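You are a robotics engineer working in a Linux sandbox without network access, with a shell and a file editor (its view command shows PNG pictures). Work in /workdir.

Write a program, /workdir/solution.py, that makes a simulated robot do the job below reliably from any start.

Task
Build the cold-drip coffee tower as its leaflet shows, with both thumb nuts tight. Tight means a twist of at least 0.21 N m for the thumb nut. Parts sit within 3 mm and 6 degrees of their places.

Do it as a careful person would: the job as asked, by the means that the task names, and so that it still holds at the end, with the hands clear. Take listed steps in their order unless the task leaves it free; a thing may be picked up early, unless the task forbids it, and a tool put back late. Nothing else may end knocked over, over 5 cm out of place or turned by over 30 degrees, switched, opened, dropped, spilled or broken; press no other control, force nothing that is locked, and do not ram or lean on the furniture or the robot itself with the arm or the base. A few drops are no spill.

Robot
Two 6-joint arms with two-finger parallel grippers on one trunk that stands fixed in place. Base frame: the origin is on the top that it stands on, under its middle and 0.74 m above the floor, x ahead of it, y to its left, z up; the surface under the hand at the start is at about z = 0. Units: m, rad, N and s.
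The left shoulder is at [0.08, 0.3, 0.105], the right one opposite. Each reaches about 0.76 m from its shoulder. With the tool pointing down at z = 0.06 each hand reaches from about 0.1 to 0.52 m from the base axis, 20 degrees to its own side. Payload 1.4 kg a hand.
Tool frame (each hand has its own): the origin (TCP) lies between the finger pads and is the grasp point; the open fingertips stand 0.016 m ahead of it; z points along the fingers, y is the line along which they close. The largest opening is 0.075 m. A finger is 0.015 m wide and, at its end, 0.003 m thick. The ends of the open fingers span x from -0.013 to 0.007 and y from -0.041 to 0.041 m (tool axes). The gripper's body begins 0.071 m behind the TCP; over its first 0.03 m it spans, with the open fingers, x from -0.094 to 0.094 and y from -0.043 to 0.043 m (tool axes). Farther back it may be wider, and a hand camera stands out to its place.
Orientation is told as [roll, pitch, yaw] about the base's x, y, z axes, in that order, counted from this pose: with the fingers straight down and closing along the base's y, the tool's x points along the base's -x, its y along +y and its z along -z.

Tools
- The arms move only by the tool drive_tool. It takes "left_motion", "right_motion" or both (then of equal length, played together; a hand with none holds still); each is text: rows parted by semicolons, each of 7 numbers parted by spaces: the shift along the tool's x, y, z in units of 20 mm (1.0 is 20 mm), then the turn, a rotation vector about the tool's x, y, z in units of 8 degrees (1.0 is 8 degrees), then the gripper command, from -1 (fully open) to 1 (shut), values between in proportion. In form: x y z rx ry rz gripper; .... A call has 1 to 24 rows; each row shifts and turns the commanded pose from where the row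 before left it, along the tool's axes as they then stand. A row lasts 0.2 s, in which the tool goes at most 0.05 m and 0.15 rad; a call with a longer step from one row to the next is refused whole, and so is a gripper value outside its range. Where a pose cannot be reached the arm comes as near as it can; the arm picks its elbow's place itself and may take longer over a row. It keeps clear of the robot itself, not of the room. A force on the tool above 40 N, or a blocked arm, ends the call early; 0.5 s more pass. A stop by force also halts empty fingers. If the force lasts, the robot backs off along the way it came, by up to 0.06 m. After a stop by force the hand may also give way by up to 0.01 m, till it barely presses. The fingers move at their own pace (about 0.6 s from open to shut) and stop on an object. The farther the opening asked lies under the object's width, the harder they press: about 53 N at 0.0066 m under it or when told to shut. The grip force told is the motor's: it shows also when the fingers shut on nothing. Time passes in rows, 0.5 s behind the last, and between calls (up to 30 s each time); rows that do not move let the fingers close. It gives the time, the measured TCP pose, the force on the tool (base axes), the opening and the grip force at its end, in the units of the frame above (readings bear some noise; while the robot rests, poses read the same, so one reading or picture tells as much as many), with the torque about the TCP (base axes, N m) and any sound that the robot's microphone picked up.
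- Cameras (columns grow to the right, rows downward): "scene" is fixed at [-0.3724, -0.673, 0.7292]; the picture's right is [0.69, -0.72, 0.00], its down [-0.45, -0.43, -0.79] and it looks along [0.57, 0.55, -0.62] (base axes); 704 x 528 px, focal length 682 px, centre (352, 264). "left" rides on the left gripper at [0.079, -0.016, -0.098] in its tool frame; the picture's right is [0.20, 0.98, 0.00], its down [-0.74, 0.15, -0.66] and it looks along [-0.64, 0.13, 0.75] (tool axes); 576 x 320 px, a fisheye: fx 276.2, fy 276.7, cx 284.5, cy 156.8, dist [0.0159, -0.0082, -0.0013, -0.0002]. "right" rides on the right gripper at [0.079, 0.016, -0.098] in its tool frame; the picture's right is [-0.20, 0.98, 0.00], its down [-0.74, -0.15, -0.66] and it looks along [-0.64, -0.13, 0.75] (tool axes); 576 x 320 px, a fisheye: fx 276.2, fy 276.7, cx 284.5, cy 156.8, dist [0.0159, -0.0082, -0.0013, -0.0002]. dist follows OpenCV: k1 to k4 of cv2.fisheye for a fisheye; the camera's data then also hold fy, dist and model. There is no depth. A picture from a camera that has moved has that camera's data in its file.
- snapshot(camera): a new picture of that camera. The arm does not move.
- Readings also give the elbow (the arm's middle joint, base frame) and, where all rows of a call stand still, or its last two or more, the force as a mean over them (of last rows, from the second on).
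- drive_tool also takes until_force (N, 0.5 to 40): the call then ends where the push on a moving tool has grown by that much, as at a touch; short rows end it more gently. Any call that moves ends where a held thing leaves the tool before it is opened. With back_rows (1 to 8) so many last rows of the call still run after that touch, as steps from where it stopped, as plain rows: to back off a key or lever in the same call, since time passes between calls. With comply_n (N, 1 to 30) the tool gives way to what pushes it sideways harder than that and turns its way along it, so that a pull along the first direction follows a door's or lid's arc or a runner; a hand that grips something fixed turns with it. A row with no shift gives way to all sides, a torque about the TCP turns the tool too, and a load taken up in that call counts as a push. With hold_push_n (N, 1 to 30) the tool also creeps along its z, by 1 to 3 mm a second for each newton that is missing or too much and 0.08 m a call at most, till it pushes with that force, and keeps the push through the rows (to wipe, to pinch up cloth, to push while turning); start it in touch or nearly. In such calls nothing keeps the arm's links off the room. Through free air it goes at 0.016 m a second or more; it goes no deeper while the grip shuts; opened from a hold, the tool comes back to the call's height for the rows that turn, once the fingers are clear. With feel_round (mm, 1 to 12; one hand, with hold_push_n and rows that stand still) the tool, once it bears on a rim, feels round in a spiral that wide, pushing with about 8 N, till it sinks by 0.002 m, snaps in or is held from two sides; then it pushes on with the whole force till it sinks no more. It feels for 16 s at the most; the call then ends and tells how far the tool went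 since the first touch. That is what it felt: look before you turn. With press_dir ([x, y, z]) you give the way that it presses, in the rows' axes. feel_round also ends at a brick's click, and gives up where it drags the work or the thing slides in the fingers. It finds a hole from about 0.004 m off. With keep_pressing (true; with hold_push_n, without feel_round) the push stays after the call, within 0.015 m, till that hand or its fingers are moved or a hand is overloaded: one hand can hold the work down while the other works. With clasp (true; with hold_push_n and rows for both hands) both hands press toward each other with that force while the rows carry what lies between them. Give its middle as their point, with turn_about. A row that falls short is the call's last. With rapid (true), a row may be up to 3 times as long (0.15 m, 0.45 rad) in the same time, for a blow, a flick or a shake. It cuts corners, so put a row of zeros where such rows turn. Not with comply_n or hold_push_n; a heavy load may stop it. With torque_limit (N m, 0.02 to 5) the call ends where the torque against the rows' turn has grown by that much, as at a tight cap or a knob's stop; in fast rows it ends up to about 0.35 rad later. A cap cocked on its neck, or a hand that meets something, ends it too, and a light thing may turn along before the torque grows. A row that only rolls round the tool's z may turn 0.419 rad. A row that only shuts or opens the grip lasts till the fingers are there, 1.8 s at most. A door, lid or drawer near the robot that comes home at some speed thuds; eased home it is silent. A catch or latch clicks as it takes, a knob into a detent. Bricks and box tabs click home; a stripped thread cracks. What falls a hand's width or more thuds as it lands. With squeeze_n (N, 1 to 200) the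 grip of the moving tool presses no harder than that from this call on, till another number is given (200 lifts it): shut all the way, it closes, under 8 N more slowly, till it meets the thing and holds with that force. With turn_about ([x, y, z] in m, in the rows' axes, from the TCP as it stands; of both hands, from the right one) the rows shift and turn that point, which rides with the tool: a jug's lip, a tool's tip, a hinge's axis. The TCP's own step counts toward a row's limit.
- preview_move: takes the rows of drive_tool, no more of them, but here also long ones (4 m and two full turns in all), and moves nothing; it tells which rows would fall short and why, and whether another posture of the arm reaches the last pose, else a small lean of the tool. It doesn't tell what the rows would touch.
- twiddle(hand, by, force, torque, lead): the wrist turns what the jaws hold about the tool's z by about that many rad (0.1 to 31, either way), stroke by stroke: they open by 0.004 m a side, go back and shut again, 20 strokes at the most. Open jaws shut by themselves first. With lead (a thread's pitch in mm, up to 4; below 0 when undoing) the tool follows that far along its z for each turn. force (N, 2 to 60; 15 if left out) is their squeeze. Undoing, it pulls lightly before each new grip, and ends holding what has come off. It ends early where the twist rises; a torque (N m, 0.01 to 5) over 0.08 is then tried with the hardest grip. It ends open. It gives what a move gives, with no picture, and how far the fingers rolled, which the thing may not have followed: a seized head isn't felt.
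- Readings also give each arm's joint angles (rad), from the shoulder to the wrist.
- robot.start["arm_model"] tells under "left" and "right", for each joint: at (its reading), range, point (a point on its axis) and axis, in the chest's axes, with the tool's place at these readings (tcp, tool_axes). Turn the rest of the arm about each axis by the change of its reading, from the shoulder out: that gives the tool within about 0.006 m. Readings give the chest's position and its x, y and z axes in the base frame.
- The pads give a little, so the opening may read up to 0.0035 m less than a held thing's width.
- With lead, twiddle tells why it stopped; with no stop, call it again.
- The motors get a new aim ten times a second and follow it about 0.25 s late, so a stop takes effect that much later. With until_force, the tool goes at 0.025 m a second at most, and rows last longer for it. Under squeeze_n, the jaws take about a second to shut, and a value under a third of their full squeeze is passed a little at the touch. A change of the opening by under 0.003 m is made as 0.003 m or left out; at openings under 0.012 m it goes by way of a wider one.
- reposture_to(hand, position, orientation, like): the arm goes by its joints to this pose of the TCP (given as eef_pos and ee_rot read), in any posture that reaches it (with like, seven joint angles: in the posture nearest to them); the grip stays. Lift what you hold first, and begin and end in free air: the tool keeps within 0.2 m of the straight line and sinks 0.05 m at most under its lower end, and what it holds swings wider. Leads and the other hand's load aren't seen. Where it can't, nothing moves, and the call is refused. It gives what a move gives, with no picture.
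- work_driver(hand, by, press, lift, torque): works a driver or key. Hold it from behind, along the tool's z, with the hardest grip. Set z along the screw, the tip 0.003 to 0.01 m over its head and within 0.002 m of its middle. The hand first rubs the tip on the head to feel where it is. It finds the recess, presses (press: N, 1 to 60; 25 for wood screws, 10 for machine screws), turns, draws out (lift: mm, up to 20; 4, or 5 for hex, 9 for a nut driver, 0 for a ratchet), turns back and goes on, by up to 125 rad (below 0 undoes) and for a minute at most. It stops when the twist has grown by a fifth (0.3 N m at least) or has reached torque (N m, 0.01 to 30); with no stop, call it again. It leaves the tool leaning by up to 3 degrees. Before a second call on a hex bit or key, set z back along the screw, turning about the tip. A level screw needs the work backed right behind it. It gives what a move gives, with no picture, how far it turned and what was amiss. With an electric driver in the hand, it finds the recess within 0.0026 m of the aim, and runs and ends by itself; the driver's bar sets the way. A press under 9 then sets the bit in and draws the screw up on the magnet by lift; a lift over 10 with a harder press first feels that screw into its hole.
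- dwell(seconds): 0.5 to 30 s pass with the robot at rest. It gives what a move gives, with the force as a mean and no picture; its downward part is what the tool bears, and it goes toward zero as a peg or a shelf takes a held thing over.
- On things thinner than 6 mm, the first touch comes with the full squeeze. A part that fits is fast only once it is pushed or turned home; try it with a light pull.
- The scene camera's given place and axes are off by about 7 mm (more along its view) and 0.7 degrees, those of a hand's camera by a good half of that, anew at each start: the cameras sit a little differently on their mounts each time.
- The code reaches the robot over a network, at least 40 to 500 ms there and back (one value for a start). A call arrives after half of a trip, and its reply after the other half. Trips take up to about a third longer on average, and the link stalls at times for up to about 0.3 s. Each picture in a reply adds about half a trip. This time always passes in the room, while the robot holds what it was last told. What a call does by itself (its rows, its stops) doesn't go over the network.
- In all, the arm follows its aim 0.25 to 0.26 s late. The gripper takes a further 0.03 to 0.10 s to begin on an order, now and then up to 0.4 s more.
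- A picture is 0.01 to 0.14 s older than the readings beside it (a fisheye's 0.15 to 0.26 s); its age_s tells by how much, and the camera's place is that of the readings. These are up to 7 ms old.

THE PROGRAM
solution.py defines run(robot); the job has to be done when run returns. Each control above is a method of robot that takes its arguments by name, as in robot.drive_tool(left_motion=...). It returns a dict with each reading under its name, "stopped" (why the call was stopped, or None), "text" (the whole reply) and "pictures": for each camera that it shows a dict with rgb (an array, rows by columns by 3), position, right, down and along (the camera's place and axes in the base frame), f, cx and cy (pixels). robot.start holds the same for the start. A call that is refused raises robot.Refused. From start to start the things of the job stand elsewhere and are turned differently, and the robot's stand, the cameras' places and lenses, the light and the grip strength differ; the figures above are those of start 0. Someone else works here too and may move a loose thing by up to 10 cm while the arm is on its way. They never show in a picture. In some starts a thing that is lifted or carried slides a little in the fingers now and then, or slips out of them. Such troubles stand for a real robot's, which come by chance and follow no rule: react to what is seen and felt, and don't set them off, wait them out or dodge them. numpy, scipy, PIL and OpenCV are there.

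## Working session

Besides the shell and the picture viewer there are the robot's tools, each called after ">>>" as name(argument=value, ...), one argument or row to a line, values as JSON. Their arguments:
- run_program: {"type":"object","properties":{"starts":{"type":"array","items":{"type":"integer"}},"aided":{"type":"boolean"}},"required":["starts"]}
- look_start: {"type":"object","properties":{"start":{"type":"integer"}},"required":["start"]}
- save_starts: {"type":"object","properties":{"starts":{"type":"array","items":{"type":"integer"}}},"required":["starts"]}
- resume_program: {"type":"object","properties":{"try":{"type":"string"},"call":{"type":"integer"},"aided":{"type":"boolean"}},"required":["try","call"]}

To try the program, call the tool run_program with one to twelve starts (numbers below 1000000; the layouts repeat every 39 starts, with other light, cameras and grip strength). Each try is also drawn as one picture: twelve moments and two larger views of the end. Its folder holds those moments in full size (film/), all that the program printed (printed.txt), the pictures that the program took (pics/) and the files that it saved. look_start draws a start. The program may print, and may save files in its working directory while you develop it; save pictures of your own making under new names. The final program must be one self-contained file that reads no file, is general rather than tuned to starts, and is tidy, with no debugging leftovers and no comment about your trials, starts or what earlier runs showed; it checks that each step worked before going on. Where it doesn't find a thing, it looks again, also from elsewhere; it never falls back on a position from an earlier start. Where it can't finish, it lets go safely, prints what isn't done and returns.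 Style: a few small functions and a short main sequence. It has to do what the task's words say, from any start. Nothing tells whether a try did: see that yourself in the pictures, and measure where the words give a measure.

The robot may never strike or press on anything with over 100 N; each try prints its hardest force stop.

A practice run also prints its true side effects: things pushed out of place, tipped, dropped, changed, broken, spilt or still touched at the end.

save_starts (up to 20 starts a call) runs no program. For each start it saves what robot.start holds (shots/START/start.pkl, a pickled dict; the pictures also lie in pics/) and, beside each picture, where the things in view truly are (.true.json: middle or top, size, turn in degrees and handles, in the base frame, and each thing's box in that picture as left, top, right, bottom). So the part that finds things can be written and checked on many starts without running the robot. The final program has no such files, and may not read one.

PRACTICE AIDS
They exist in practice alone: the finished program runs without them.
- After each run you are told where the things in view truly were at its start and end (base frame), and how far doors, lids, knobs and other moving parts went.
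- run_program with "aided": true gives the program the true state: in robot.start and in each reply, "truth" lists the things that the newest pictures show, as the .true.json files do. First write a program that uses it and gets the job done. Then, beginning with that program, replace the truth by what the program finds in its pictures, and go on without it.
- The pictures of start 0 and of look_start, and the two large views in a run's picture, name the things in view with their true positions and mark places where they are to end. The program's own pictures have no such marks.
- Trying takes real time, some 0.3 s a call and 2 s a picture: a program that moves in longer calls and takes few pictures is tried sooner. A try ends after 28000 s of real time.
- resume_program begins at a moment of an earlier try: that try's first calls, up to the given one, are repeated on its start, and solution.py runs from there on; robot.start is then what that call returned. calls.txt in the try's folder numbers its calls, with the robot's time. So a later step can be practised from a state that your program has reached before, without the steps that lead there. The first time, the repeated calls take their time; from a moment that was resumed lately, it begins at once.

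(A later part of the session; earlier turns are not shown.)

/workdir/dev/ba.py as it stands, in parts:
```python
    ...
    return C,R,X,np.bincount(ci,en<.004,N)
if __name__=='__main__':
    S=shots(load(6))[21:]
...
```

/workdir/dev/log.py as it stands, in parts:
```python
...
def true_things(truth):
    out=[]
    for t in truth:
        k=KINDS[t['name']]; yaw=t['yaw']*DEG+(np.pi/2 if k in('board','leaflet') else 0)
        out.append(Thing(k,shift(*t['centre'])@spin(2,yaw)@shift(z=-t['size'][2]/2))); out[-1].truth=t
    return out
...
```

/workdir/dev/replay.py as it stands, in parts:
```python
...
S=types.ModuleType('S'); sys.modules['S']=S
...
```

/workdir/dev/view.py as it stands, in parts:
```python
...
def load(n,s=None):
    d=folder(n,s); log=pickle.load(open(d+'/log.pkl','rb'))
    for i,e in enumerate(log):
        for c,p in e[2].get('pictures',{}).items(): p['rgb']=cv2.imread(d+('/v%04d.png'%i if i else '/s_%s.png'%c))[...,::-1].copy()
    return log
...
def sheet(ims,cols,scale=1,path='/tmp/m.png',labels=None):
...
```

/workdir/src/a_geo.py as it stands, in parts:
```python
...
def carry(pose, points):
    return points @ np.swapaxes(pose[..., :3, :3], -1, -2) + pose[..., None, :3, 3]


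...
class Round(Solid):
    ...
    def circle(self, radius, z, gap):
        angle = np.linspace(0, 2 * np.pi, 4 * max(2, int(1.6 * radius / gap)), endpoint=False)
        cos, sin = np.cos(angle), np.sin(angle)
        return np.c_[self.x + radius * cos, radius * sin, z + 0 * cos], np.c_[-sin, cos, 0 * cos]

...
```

```bash
cd /workdir; cat dev/log.py dev/replay.py dev/x1.py dev/fake.py dev/view.py; ls runs/009_start35 runs/008_start2 | head -80; du -sh runs shots
```

```text
import pickle, time, traceback, json, os
class Logged:
    """dev only: logs every call and keeps the pictures"""
    def __init__(s,robot):
        s.robot=robot; s.start=robot.start; s.Refused=robot.Refused; s.truth=robot.start.get('truth'); s.t0=time.time()
        s.log=[('start',{},dict(robot.start,pictures={c:dict(p,rgb=None) for c,p in robot.start['pictures'].items()}),None)]; s.out=open('out.txt','w'); s.clock=0
        for c,p in robot.start['pictures'].items(): cv2.imwrite('s_%s.png'%c,p['rgb'][...,::-1])
    def say(s,*a): print('[%d t=%.0f r=%.0f]'%(len(s.log)-1,s.clock,time.time()-s.t0),*a,file=s.out,flush=True)
    def __getattr__(s,name):
        def call(**k):
            r=getattr(s.robot,name)(**k); s.truth=r.get('truth',s.truth); s.clock=r.get('clock',s.clock)
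            for c,p in r.get('pictures',{}).items(): cv2.imwrite('v%04d.png'%len(s.log),p['rgb'][...,::-1])
            s.log.append((name,k,dict(r,pictures={c:dict(p,rgb=None) for c,p in r.get('pictures',{}).items()}),None))
            ex=[l for l in r['text'].split('\n') if l and not l.startswith(('left_','right_','chest','clock','taken','left joints allow','right joints allow','head pan'))]
            if ex: s.say('   #',name,ex)
            return r
        return call
    def save(s): pickle.dump(s.log,open('log.pkl','wb'))
KINDS={'tower base':'base','coffee carafe':'carafe','spacer tube':'tube','tower shelf':'shelf','grounds cylinder':'grounds','coffee strainer':'strainer','water flask':'flask','flask lid':'lid','thumb nut':'nut','blue work board':'board','coffee tower leaflet':'leaflet'}
def true_things(truth):
    out=[]
    for t in truth:
        k=KINDS[t['name']]; yaw=t['yaw']*DEG+(np.pi/2 if k in('board','leaflet') else 0)
        out.append(Thing(k,shift(*t['centre'])@spin(2,yaw)@shift(z=-t['size'][2]/2))); out[-1].truth=t
    return out
def run(robot):
    global say, L
    np.set_printoptions(precision=4,suppress=True,linewidth=200)
    L=Logged(robot); say=L.say
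    try: main(L)
    except Exception: say(traceback.format_exc())
    L.save()
import sys,types,glob,pickle,numpy as np,cv2,time
sys.path.insert(0,'/workdir/dev')
from view import load,sheet,folder
np.set_printoptions(precision=4,suppress=True,linewidth=200)
S=types.ModuleType('S'); sys.modules['S']=S
for f in sorted(glob.glob('/workdir/src/[a-z]_*.py'))+['/workdir/dev/log.py']: exec(compile(open(f).read(),f,'exec'),S.__dict__)
S.say=print
def replay(n,s=None):
    d=folder(n,s); log=load(n,s) if n>8 else None
    if log is None:
        log=load(n,s); log[0][2]['pictures']=pickle.load(open('/workdir/shots/%s/start.pkl'%d.split('start')[-1],'rb'))['pictures']
    rig=S.Rig(types.SimpleNamespace(start=log[0][2])); T={a:S.frames(a.plan,a.aim)[-1] for a in rig.arms}; views=[]
    for i,(name,k,r,_) in enumerate(log[1:],1):
        if name=='snapshot':
            if k['camera']=='scene': continue
            a=rig.arms[k['camera']=='right']; v=S.View(a,r['pictures'][a.name],rig.arms); v.i=i; v.truth=r.get('truth'); views.append(v)
        elif 'left_eef_pos' in r:
            for a in rig.arms:
                if name=='drive_tool' and a.name+'_motion' in k:
                    for row in k[a.name+'_motion'].split(';'): T[a]=T[a]@S.nudge(np.array(row.split()[:6],float)*np.repeat([.02,8*S.DEG],3))
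                    a.aim=S.solve(a.plan,T[a])
                a.read(r)
    return rig,views,log
def calibrated(n,s):
    rig,views,log=replay(n,s); f='/tmp/cal_%d_%d.pkl'%(n,s)
    try: P,E,N=pickle.load(open(f,'rb'))
    except Exception:
        P=S.calibrate(rig.arms,views[:28]); E=[a.errors for a in rig.arms]; N=[v.noise for v in views]; pickle.dump((P,E,N),open(f,'wb'))
    for a,e in zip(rig.arms,E): a.errors=e.copy(); a.correct()
    for v,e in zip(views,N): v.noise=e.copy(); v.locate()
    return rig,views,log,P
def side(v,pose,R=36,z0=-6,z1=86,k=6,grid=True):
    "picture rectified to the limb plane of an axis"
    eye=S.carry(S.inv(pose),v.pose[None,:3,3])[0]; r,z=np.meshgrid(np.arange(-R*k,R*k)/k*1e-3,np.arange(z1*k,z0*k,-1)/k*1e-3)
    a=np.arctan2(eye[1],eye[0])+np.arccos(np.clip(r/np.hypot(*eye[:2]),-1,1))
    uv=v.pixels(S.carry(pose,np.stack([r*np.cos(a),r*np.sin(a),z],-1).reshape(-1,3))).reshape(*r.shape,2).astype('f')
    m=cv2.remap(v.rgb,uv[...,0],uv[...,1],cv2.INTER_CUBIC); m=(255*(m/255.)**.75).astype('u1')
    if grid:
        for zz in range(-(-z0//5)*5,z1,5):
            for rr in range(-R//5*5+5,R,5): cv2.circle(m,((rr+R)*k,(z1-zz)*k),1+(rr==0 or zz%10==0 and rr%10==0),(255,0,0),-1)
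            if zz%10==0: cv2.putText(m,str(zz),(0,(z1-zz)*k+4),0,.4,(255,255,0))
    return m
def overlay(v,things,scene=None,k=2,crop=None,gam=.8):
    v.locate(); o=S.Outline(v,things,scene or things); o.search(4); m=cv2.resize((255*(v.rgb/255.)**gam).astype('u1'),None,fx=k,fy=k,interpolation=cv2.INTER_CUBIC)
    good=((o.strength*np.exp(-o.found**2)).sum(1)>.15)
    for p,g in zip(o.pixels,good): cv2.circle(m,tuple(((p+.5)*k*16-8).round().astype(int)),12,(0,255,0) if g else (255,0,0),-1,cv2.LINE_AA,4)
    if crop is not None:
        c=(v.pixels(np.array([crop[0]]))[0]*k).astype(int); r=crop[1]*k; m=np.pad(m,((r+900,r+900),(r+900,r+900),(0,0)))[c[1]+900:c[1]+900+2*r,c[0]+900:c[0]+900+2*r]
    return np.ascontiguousarray(m[::-1,::-1])
def report(things):
    for t in things:
        if hasattr(t,'truth'):
            c=S.carry(t.pose,np.array([[0,0,t.truth['size'][2]/2]]))[0]; print('  %-8s err'%t.kind,((c-t.truth['centre'])*1e3).round(1),'tilt %.1f/%s'%(np.degrees(np.arccos(t.pose[2,2])),t.truth['tilt']),'yaw %.1f/%s'%(np.degrees(np.arctan2(t.pose[1,0],t.pose[0,0])),t.truth['yaw']) if t.kind in('base','shelf','board','leaflet') else '',getattr(t,'sup',''))
from scipy.linalg import block_diag
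def free_views(n,s,iters=2,verbose=False):
    "camera poses from outlines alone, things held near their true places"
    rig,V,log,P=calibrated(n,s); T=[t for t in S.true_things(log[0][2]['truth']) if t.kind!='leaflet' and t.truth['tilt']<1]; sc=T+[S.Thing('table',np.eye(4))]+[S.Thing('x',t.local@S.shift(z=0),[S.Round('paper',55 if t.kind!='shelf' else 100,-20,80)]) for t in S.true_things(log[0][2]['truth']) if t.truth['tilt']>=1]
    for a in rig.arms: a.gains=S.balance([v for v in V[:28] if v.arm is a])
    T0=[t.local for t in T]; P=block_diag(P*4,*[np.diag(np.array([3e-4,3e-4,1e-5,1e-5,1e-5,.005])**2) for t in T])
    S.fit(V[:28],T,sc,rig.arms,P,rounds=4,noise=2)
    for t,p in zip(T,T0): t.local=p
    for it in range(iters):
        for v in V:
            v.locate()
            if len(S.Outline(v,T,sc).owner)<150: v.n=0; continue
            e=v.arm.errors; sp=np.full(36,1e-7); sp[S.MOUNT]=[.004]*3+[.012]*3 if it==0 else [.002]*3+[.005]*3
            C,sup=S.fit([v],T,sc,[v.arm],np.diag(np.r_[sp,np.full(6*len(T),1e-7)]**2),rounds=4); v.locate(); cam=v.pose; v.arm.errors=e; v.C=C[S.MOUNT,S.MOUNT]
            r,m=v.joints[v.arm]; v.noise=S.solve(v.arm.stand,cam@S.inv(v.arm.camera))-r-m@e[:24]; v.locate(); v.n=sum(a*b for a,b in sup.values()); v.sup=v.n/sum(a for a,b in sup.values())
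        S.fit([v for v in V if v.n],T,sc,[],np.diag(np.tile([1e-4,1e-4,1e-6,1e-6,1e-6,.002],len(T))**2),rounds=1,noise=3)
    return rig,V,T,sc
def plane(v,pose,z,R=45,k=6,cx=0,RY=None):
    RY=RY or R; x,y=np.meshgrid(np.arange(-R*k,R*k)/k+cx,np.arange(RY*k,-RY*k,-1)/k)
    uv=v.pixels(S.carry(pose,np.stack([x,y,z+0*x],-1).reshape(-1,3)*1e-3)).reshape(*x.shape,2).astype('f')
    m=cv2.remap(v.rgb,uv[...,0],uv[...,1],cv2.INTER_CUBIC); m=(255*(m/255.)**.7).astype('u1')
    for yy in range(-RY//5*5+5,RY,5):
        for xx in range(-(-(cx-R)//5)*5,cx+R,5): cv2.circle(m,((xx+R-cx)*k,(RY-yy)*k),1+(xx==0 or yy==0),(255,0,0),-1)
    return m
def settle_test(rig,arm,q):
    goal=frames(arm.side,q)[-1]; e=lambda:((arm.pose-goal)[:3,3]/MM).round(1)
    out=[e()]
    way=np.sign(rig.rng.normal(size=6))
    for n in range(3):
        rig.follow(arm,between(arm.q,q-way*.02)); rig.follow(arm,between(arm.q,q),.3); out.append(e())
    say('settle',*out,((arm.q-q)/MM).round(1),(arm.leads/MM).round().tolist())
def main(robot):
    rig=Rig(robot); views=rig.survey(); calibrate(rig.arms,views); say('cal',[a.errors for a in rig.arms])
    rig.things=true_things(robot.start['truth'])
    b=[t for t in rig.things if t.kind=='board'][0]; b.local[2,3]=0
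    rig.fixed.append(Thing('block',b.local,[box('dark',(-165,165),(-430,430),(0,32))]))
    for a in rig.arms: rig.travel(a,mirrored(a,SURVEY[7]))
    done=set(); rng=rig.rng; n=0
    for t in sorted(rig.things,key=lambda t:t.pose[1,3]):
        if t.kind in done or t.kind in('board',): continue
        done.add(t.kind); arm=rig.arms[int(t.pose[1,3]<0)]; c=np.array(t.truth['centre']); spots=[(c,e) for e in(0,20,45,80)]
        if t.kind=='base': spots=[(carry(t.pose,np.array([p]))[0],e) for p,e in(([0,0,.02],35),([0,0,.02],70),([.075,0,.2],5),([.075,0,.21],45),([.075,0,.03],35))]
        if t.kind=='leaflet': spots=[(c+[0,dy,dz],20) for dy in(-.1,.1) for dz in(-.05,.05)]
        o=rig.other(arm); rig.travel(o,mirrored(o,SURVEY[7]))
        space=rig.space(arm); allt=rig.things
        for c,el in spots:
            N=3000; head=rng.uniform(-2,2,N)*(.1 if t.kind=='leaflet' else 1); tilt=rng.uniform(-.7,1.1,N); R=pointing(head,tilt)@spin(0,rng.normal(0,.15,N))
            d=unit(np.c_[rng.uniform(-.7,.7,N),rng.uniform(-.4,-.05,N),np.ones(N)]); d[:,1]=np.where(abs(d[:,0])>.45,d[:,1]+.25,np.minimum(d[:,1],-.3)); d=unit(d)
            dist=rng.uniform(.08,.24,N); loc=carry(arm.camera,d*dist[:,None]); T=shift(*c)@R@shift(*(-loc.T)); q=solve(arm.side,T)
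            eye=(T@arm.camera)[:,:3,3]; e=np.degrees(np.arcsin(unit(eye-c)[:,2])); cost=abs(e-el)/15+dist/.03+np.where(arm.slack(q)>.05,0,1e3)
            for i in np.argsort(cost)[:600]:
                if cost[i]>100 or space(q[i])[0]<.014: continue
                line=np.linspace(eye[i],c,30)[:-2]
                if min(u.distance(line).min() for u in allt if u is not t and u.kind!='board')<.015: continue
                try: rig.travel(arm,q[i])
                except Trouble as x: say(x); continue
                n+=1
                if n%4==0: settle_test(rig,arm,q[i])
                rig.snap(arm); say(t.kind,el,round(e[i]),dist[i].round(3),((arm.pose-T[i])[:3,3]/MM).round(1)); break
    pickle.dump([a.errors for a in rig.arms],open('errors.pkl','wb'))
# kinematic stand-in for the robot, to test programs offline
import pickle,json,numpy as np
from scipy.spatial.transform import Rotation
class Fake:
    class Refused(Exception): pass
    def __init__(s,S,start):
        s.S=S; s.start=dict(start); s.r={k:v for k,v in start.items() if k!='pictures'}; s.r['clock']=0; s.T={}; s.rows=0
        for h in('left','right'):
            T=S.shift(*start[h+'_eef_pos']); T[:3,:3]=Rotation.from_euler('xyz',start[h+'_ee_rot']).as_matrix(); s.T[h]=T@S.DOWN
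        s.q={h:S.solve(S.SIDES[h],s.T[h]) for h in s.T}
    def drive_tool(s,**k):
        S=s.S
        for h in s.T:
            if h+'_motion' not in k: continue
            rows=np.array([r.split() for r in k[h+'_motion'].split(';')],float); assert len(rows)<=24
            for r in rows:
                st=r[:6]*np.repeat([.02,8*S.DEG],3)
                if S.norm(st[:3])>.05 or S.norm(st[3:])>.15: print('ROW TOO LONG',S.norm(st[:3]),S.norm(st[3:]))
                s.T[h]=s.T[h]@S.nudge(st); a=S.solve(S.SIDES[h],s.T[h]); s.q[h]=np.clip(s.q[h],a-S.DRAG,a+S.DRAG)
            T=S.frames(S.SIDES[h],s.q[h])[-1]
            s.r[h+'_eef_pos']=T[:3,3].tolist(); s.r[h+'_ee_rot']=Rotation.from_matrix((T@S.DOWN)[:3,:3]).as_euler('xyz').tolist(); s.r[h+'_gripper_width']=(1-rows[-1,6])/2*.075
        s.r['clock']+=.2*len(rows)+.7
        return dict(s.r,stopped=None,text='')
    def snapshot(s,camera): s.r['clock']+=.4; return dict(pictures={camera:s.start['pictures'][camera]},text='',stopped=None)
import pickle,sys,glob,numpy as np,cv2
def folder(n,s=None): return sorted(glob.glob('/workdir/runs/%03d_%s'%(n,'*' if s is None else 'start%d'%s)))[0]
def load(n,s=None):
    d=folder(n,s); log=pickle.load(open(d+'/log.pkl','rb'))
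    for i,e in enumerate(log):
        for c,p in e[2].get('pictures',{}).items(): p['rgb']=cv2.imread(d+('/v%04d.png'%i if i else '/s_%s.png'%c))[...,::-1].copy()
    return log
def shots(log):
    out=[];r=log[0][2]
    for i,e in enumerate(log):
        if 'left_eef_pos' in e[2]: r=e[2]
        if e[0]=='snapshot': c=e[1]['camera']; out.append(dict(i=i,cam=c,pic=e[2]['pictures'][c],r=r,truth=e[2].get('truth'),cmd=e[3]))
    return out
def sheet(ims,cols,scale=1,path='/tmp/m.png',labels=None):
    ims=[cv2.resize(np.ascontiguousarray(m),None,fx=scale,fy=scale,interpolation=cv2.INTER_CUBIC if scale>1 else cv2.INTER_AREA) for m in ims]
    H=max(m.shape[0] for m in ims);W=max(m.shape[1] for m in ims)
    S=np.zeros((H*(-(-len(ims)//cols)),W*cols,3),np.uint8)
    for i,m in enumerate(ims):
        if m.ndim==2: m=np.dstack([m]*3)
        if labels is not None: cv2.putText(m,str(labels[i]),(3,16),0,.55,(255,255,0),2)
        S[i//cols*H:i//cols*H+m.shape[0],i%cols*W:i%cols*W+m.shape[1]]=m
    cv2.imwrite(path,S[...,::-1])
runs/008_start2:
calls.txt
film
film.png
log.pkl
out.txt
pics
printed.txt
solution.py
v0003.png
v0004.png
v0006.png
v0007.png
v0009.png
v0010.png
v0012.png
v0013.png
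v0015.png
v0016.png
v0018.png
v0019.png
v0021.png
v0022.png
v0024.png
v0025.png
v0027.png
v0028.png
v0030.png
v0031.png
v0033.png
v0034.png
v0036.png
v0037.png
v0039.png
v0040.png
v0042.png
v0043.png

runs/009_start35:
calls.txt
errors.pkl
film
film.png
log.pkl
out.txt
pics
printed.txt
s_left.png
s_right.png
s_scene.png
solution.py
v0003.png
v0004.png
v0006.png
v0007.png
v0009.png
v0010.png
v0012.png
v0013.png
v0015.png
v0016.png
v0018.png
v0019.png
v0021.png
v0022.png
v0025.png
v0026.png
v0028.png
v0029.png
v0031.png
v0032.png
v0034.png
v0035.png
v0037.png
v0038.png
v0040.png
v0041.png
v0043.png
v0044.png
v0049.png
207M	runs
125M	shots
```

View /workdir/start0/pics/000_scene.png

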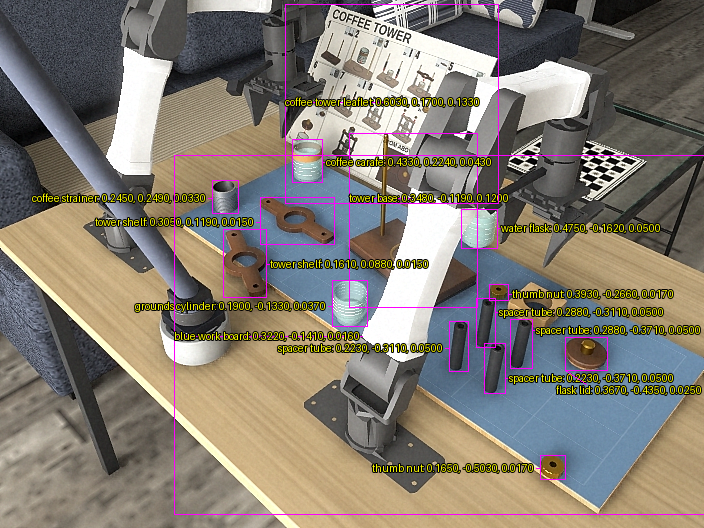

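```bash
cd /workdir; cat runs/009_start35/out.txt | cut -c1-200 | tail -70; python3 - <<'E'
import json,glob
t=json.load(open(glob.glob('/workdir/shots/0/pics/*scene*.true.json')[0]))
print(json.dumps(t)[:2500])
E
```

```text
[44 t=62 r=137] cal [array([-0.0077,  0.0081, -0.0016,  0.003 ,  0.0147,  0.0288,  0.0018,  0.0003,  0.0007,  0.0014,  0.0016,  0.0012,  0.    ,  0.0324, -0.005 ,  0.0059,  0.0282,  0.1715, -0.    ,  
        0.    ,  0.    ,  0.    ,  0.0032, -0.0031, -0.0009, -0.0021,  0.0024,  0.0013]), array([-0.0043,  0.0101, -0.0123,  0.0378,  0.0122,  0.0017,  0.0021,  0.0001,  0.0002,  0.0006,  0.0003,  0.0
        0.    ,  0.    ,  0.    ,  0.0005,  0.0045,  0.007 , -0.0032,  0.0055,  0.0049])]
[49 t=85 r=175] flask 0 10 0.132 [-0.3  2.7  0.5]
[51 t=88 r=181] flask 20 15 0.129 [-2.3  0.1 -1.6]
[54 t=94 r=193] flask 45 43 0.141 [-1.2 -1.2 -6.9]
[64 t=118 r=233] settle [ 1.5  1.2 -5. ] [-3.   1.5 -3.8] [ 0.4 -0.9  0.3] [-2.2  1.3 -1.5] [-1.6  3.1  2.9  7.8 -2.5 -8.2] [[-12.0, -35.0, -14.0, -16.0, -24.0, -19.0], [11.0, 24.0, 12.0, 11.0, 18.0, 
[65 t=118 r=234] flask 80 72 0.151 [-2.2  1.3 -1.5]
[69 t=131 r=255] tube 0 0 0.159 [-0.4 -3.9  2.8]
[71 t=134 r=262] tube 20 18 0.14 [-2.3  1.8 -7.2]
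[74 t=142 r=276] tube 45 41 0.13 [-1.2 -0.7 -0.9]
[83 t=165 r=313] settle [ 0.6 -0.1  1.4] [ 0.  -1.3 -1.5] [-0.4 -0.1 -0.8] [-0.5 -0.1 -0.3] [-1.9 -2.   2.3 -1.8  0.5 -4.9] [[-8.0, -16.0, -20.0, -10.0, -21.0, -12.0], [13.0, 5.0, 14.0, 16.0, 11.0, 17
[84 t=165 r=314] tube 80 81 0.128 [-0.5 -0.1 -0.3]
[89 t=178 r=336] lid 0 18 0.152 [-0.3 -0.1  0.3]
[91 t=180 r=341] lid 20 34 0.088 [0.7 1.9 0.1]
[94 t=186 r=352] lid 45 46 0.103 [0.3 0.2 2.9]
[102 t=206 r=383] settle [-0.3  0.1  1.6] [0.7 1.5 1.6] [0.4 0.4 0.3] [-0.5 -1.2 -0.7] [-1.7  6.4 -6.9  9.7  1.6 -2.1] [[-8.0, -25.0, -22.0, -3.0, -13.0, -16.0], [8.0, 24.0, 0.0, 12.0, 14.0, 18.0]]
[103 t=206 r=385] lid 80 77 0.157 [-0.5 -1.2 -0.7]
[108 t=219 r=410] nut 0 24 0.148 [-0.6 -3.1 -2.5]
[110 t=223 r=418] nut 20 28 0.156 [-0.9 -0.9 -0.5]
[113 t=229 r=430] nut 45 45 0.157 [0.5 0.2 1.2]
[120 t=247 r=461] settle [-0.4 -0.2 -1.1] [1.1 2.6 0.5] [ 0.3 -0.3 -2.7] [ 0.4 -0.9  0.5] [-5.6 -1.2  0.2  3.4 -2.7 -4.5] [[-7.0, -22.0, -23.0, -6.0, -12.0, -14.0], [3.0, 10.0, 11.0, 16.0, 12.0, 9.0]]
[121 t=247 r=462] nut 80 78 0.159 [ 0.4 -0.9  0.5]
[125 t=260 r=485] base 35 31 0.141 [-0.4 -0.7 -1.9]
[129 t=271 r=508] base 70 62 0.132 [-0.3 -0.7  3.7]
[132 t=277 r=519] base 5 9 0.084 [ 0.4  0.  -1. ]
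[139 t=292 r=545] settle [-0.9  0.   0.3] [-2.2 -0.7 -3.4] [ 1.2 -1.5  0.5] [-1.2  2.3 -1.2] [10.6  3.   1.4  2.2  5.8  8.3] [[-10.0, -19.0, -30.0, -10.0, -13.0, -14.0], [9.0, 13.0, 6.0, 17.0, 11.0, 1
[140 t=292 r=547] base 45 45 0.082 [-1.2  2.3 -1.2]
[143 t=302 r=566] carafe 0 13 0.134 [-1.2  0.5  1. ]
[145 t=305 r=573] carafe 20 12 0.13 [-0.2  2.1 -1.2]
[148 t=315 r=592] carafe 45 43 0.149 [2.8 6.6 0.9]
[157 t=337 r=629] settle [ 1.1  1.4 -9.9] [-2.4  1.4 -5.2] [ 0.7 -0.4  1.9] [-0.1 -0.4 -0.1] [-1.2  1.7 -1.9  1.2 -0.1  1.6] [[-6.0, -27.0, -19.0, -13.0, -14.0, -11.0], [7.0, 18.0, 12.0, 15.0, 20.0, 1
[158 t=337 r=631] carafe 80 77 0.164 [-0.1 -0.4 -0.1]
[162 t=348 r=649] shelf 0 21 0.143 [-0.9 -2.6  2.4]
[164 t=351 r=656] shelf 20 20 0.162 [-0.9 -1.3  0.2]
[168 t=361 r=676] shelf 45 41 0.13 [ 4.9  0.6 -1.1]
[176 t=382 r=710] settle [-0.8  1.8 -1.6] [ 0.   0.8 -3.1] [ 0.7 -0.2 -0. ] [ 0.5  0.9 -0.2] [ 4.3  1.1 -0.1 -1.1  0.8  5.1] [[-11.0, -24.0, -17.0, -10.0, -13.0, -16.0], [6.0, 9.0, 15.0, 15.0, 15.0, 8
[177 t=382 r=711] shelf 80 76 0.16 [ 0.5  0.9 -0.2]
[183 t=398 r=742] strainer 0 23 0.098 [-0.3 -2.2  0.3]
[186 t=405 r=753] strainer 20 17 0.1 [-2.3 -0.9 -1. ]
[189 t=415 r=771] strainer 45 18 0.093 [2.4 4.4 0.2]
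[199 t=440 r=817] settle [ 3.9 -1.1  1.7] [0.2 0.6 0.1] [ 1.7 -0.6  0.1] [-1.3  0.8 -0. ] [ 1.5 -2.6  2.9  1.5 -3.3  4.3] [[-7.0, -27.0, -14.0, -14.0, -10.0, -18.0], [7.0, 10.0, 15.0, 15.0, 21.0, 13.0
[200 t=440 r=819] strainer 80 78 0.156 [-1.3  0.8 -0. ]
[204 t=451 r=838] grounds 0 25 0.08 [-0.4 -1.   1.2]
[208 t=464 r=863] grounds 20 24 0.102 [ 1.2  0.1 -0.1]
[210 t=468 r=870] grounds 45 50 0.106 [-3.6  1.3 -5.3]
[218 t=485 r=900] settle [ 1.5  1.6 -1. ] [-0.4 -0.3  1.4] [-0.7  0.3  0. ] [ 0.1 -0.6 -0.5] [-3.3  1.9  0.2 -1.1  0.1  0.9] [[-5.0, -29.0, -13.0, -12.0, -12.0, -16.0], [5.0, 7.0, 19.0, 15.0, 14.0, 12
[219 t=485 r=901] grounds 80 84 0.114 [ 0.1 -0.6 -0.5]
{"time_s": 0.0, "things": [{"name": "tower base", "centre": [0.348, -0.119, 0.12], "size": [0.2, 0.11, 0.219], "yaw": -98.0, "tilt": 0, "foot_top_z": [0.01, 0.229], "box": [349, 133, 477, 307]}, {"name": "coffee carafe", "centre": [0.433, 0.224, 0.043], "size": [0.058, 0.058, 0.066], "yaw": 56.0, "tilt": 0, "foot_top_z": [0.01, 0.076], "box": [292, 139, 322, 182]}, {"name": "spacer tube", "centre": [0.223, -0.311, 0.05], "size": [0.018, 0.018, 0.08], "yaw": -90.0, "tilt": 0, "foot_top_z": [0.01, 0.09], "box": [449, 321, 468, 371]}, {"name": "spacer tube", "centre": [0.288, -0.311, 0.05], "size": [0.018, 0.018, 0.08], "yaw": -90.0, "tilt": 0, "foot_top_z": [0.01, 0.09], "box": [476, 298, 495, 347]}, {"name": "spacer tube", "centre": [0.223, -0.371, 0.05], "size": [0.018, 0.018, 0.08], "yaw": -90.0, "tilt": 0, "foot_top_z": [0.01, 0.09], "box": [484, 343, 505, 393]}, {"name": "spacer tube", "centre": [0.288, -0.371, 0.05], "size": [0.018, 0.018, 0.08], "yaw": -90.0, "tilt": 0, "foot_top_z": [0.01, 0.09], "box": [510, 319, 532, 368]}, {"name": "tower shelf", "centre": [0.161, 0.088, 0.015], "size": [0.18, 0.072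, 0.01], "yaw": 65.0, "tilt": 0, "foot_top_z": [0.01, 0.02], "box": [223, 229, 266, 297]}, {"name": "tower shelf", "centre": [0.305, 0.119, 0.015], "size": [0.18, 0.072, 0.01], "yaw": -90.0, "tilt": 0, "foot_top_z": [0.01, 0.02], "box": [260, 197, 334, 244]}, {"name": "grounds cylinder", "centre": [0.19, -0.133, 0.037], "size": [0.052, 0.052, 0.054], "yaw": 173.0, "tilt": 0, "foot_top_z": [0.01, 0.064], "box": [332, 280, 367, 326]}, {"name": "coffee strainer", "centre": [0.245, 0.249, 0.033], "size": [0.044, 0.044, 0.046], "yaw": 80.0, "tilt": 0, "foot_top_z": [0.01, 0.056], "box": [212, 180, 238, 213]}, {"name": "water flask", "centre": [0.475, -0.162, 0.05], "size": [0.058, 0.058, 0.079], "yaw": -31.0, "tilt": 0, "foot_top_z": [0.01, 0.089], "box": [461, 209, 497, 248]}, {"name": "flask lid", "centre": [0.367, -0.435, 0.025], "size": [0.058, 0.058, 0.03], "yaw": -104.0, "tilt": 0, "foot_top_z": [0.01, 0.04], "box": [565, 337, 607, 370]}, {"name": "thumb nut", "centre": [0.165, -0.503, 0.017], "size": [0.028, 0.028, 0.014], "yaw": -111.0, "tilt": 0, "foot_top_z": [0.01, 0.024], "box": [540, 455, 565, 479]}, {"name": "thumb nut", "centre": [0.393, -0.266, 0.017], "size": [0.028, 0.028, 0.014], "yaw": 155.0, "tilt": 0, "foot_top_z": [0.01, 0.024], "box": [489, 284, 508, 300]}, {"name": "blue work board", "centre": [0.322, -0.141, 0.016], "size": [0.86, 0
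```

```bash
cd /workdir; cat > dev/layouts.py <<'E'
import sys,json,glob; sys.path.insert(0,'/workdir/dev')
from replay import *
def truth(n):
    T={}
    fs=sorted(glob.glob('/workdir/shots/%d/pics/*.true.json'%n))
    out=[]
    for f in fs:
        for t in json.load(open(f))['things']:
            if not any(u['name']==t['name'] and u['centre']==t['centre'] for u in out): out.append(t)
    return out
if __name__=='__main__':
    ims=[]
    for n in range(39):
        if n==30: continue
        m=np.full((215,400,3),235,'u1'); P=lambda x,y:(int(200-y*290),int(205-x*290))
        T=S.true_things(truth(n))
        for t in sorted(T,key=lambda t:t.kind!='board'):
            col={'board':(150,180,220),'base':(140,80,40),'carafe':(255,140,0),'tube':(0,0,0),'shelf':(190,120,70),'grounds':(0,180,180),'strainer':(120,120,120),'flask':(0,80,255),'lid':(120,0,0),'nut':(200,180,0),'leaflet':(255,255,255)}[t.kind]
            for s in t.solids[:3]:
                p=S.carry(t.pose,s.points); cv2.fillConvexPoly(m,cv2.convexHull(np.array([P(*q[:2]) for q in p])),col)
            if t.truth['tilt']>2 and t.kind!='leaflet': cv2.putText(m,str(int(t.truth['tilt'])),P(*t.truth['centre'][:2]),0,.45,(255,0,0),1)
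        for y in(.3,-.3): cv2.circle(m,P(.06,y),6,(0,0,0),1)
        cv2.putText(m,'%d (%d)'%(n,len(T)),(3,16),0,.55,(0,0,0),2); ims.append(m)
    sheet(ims[:20],4,path='/tmp/a.png'); sheet(ims[20:],4,path='/tmp/b.png')
E
python3 dev/layouts.py
```

```text
(no output)
```

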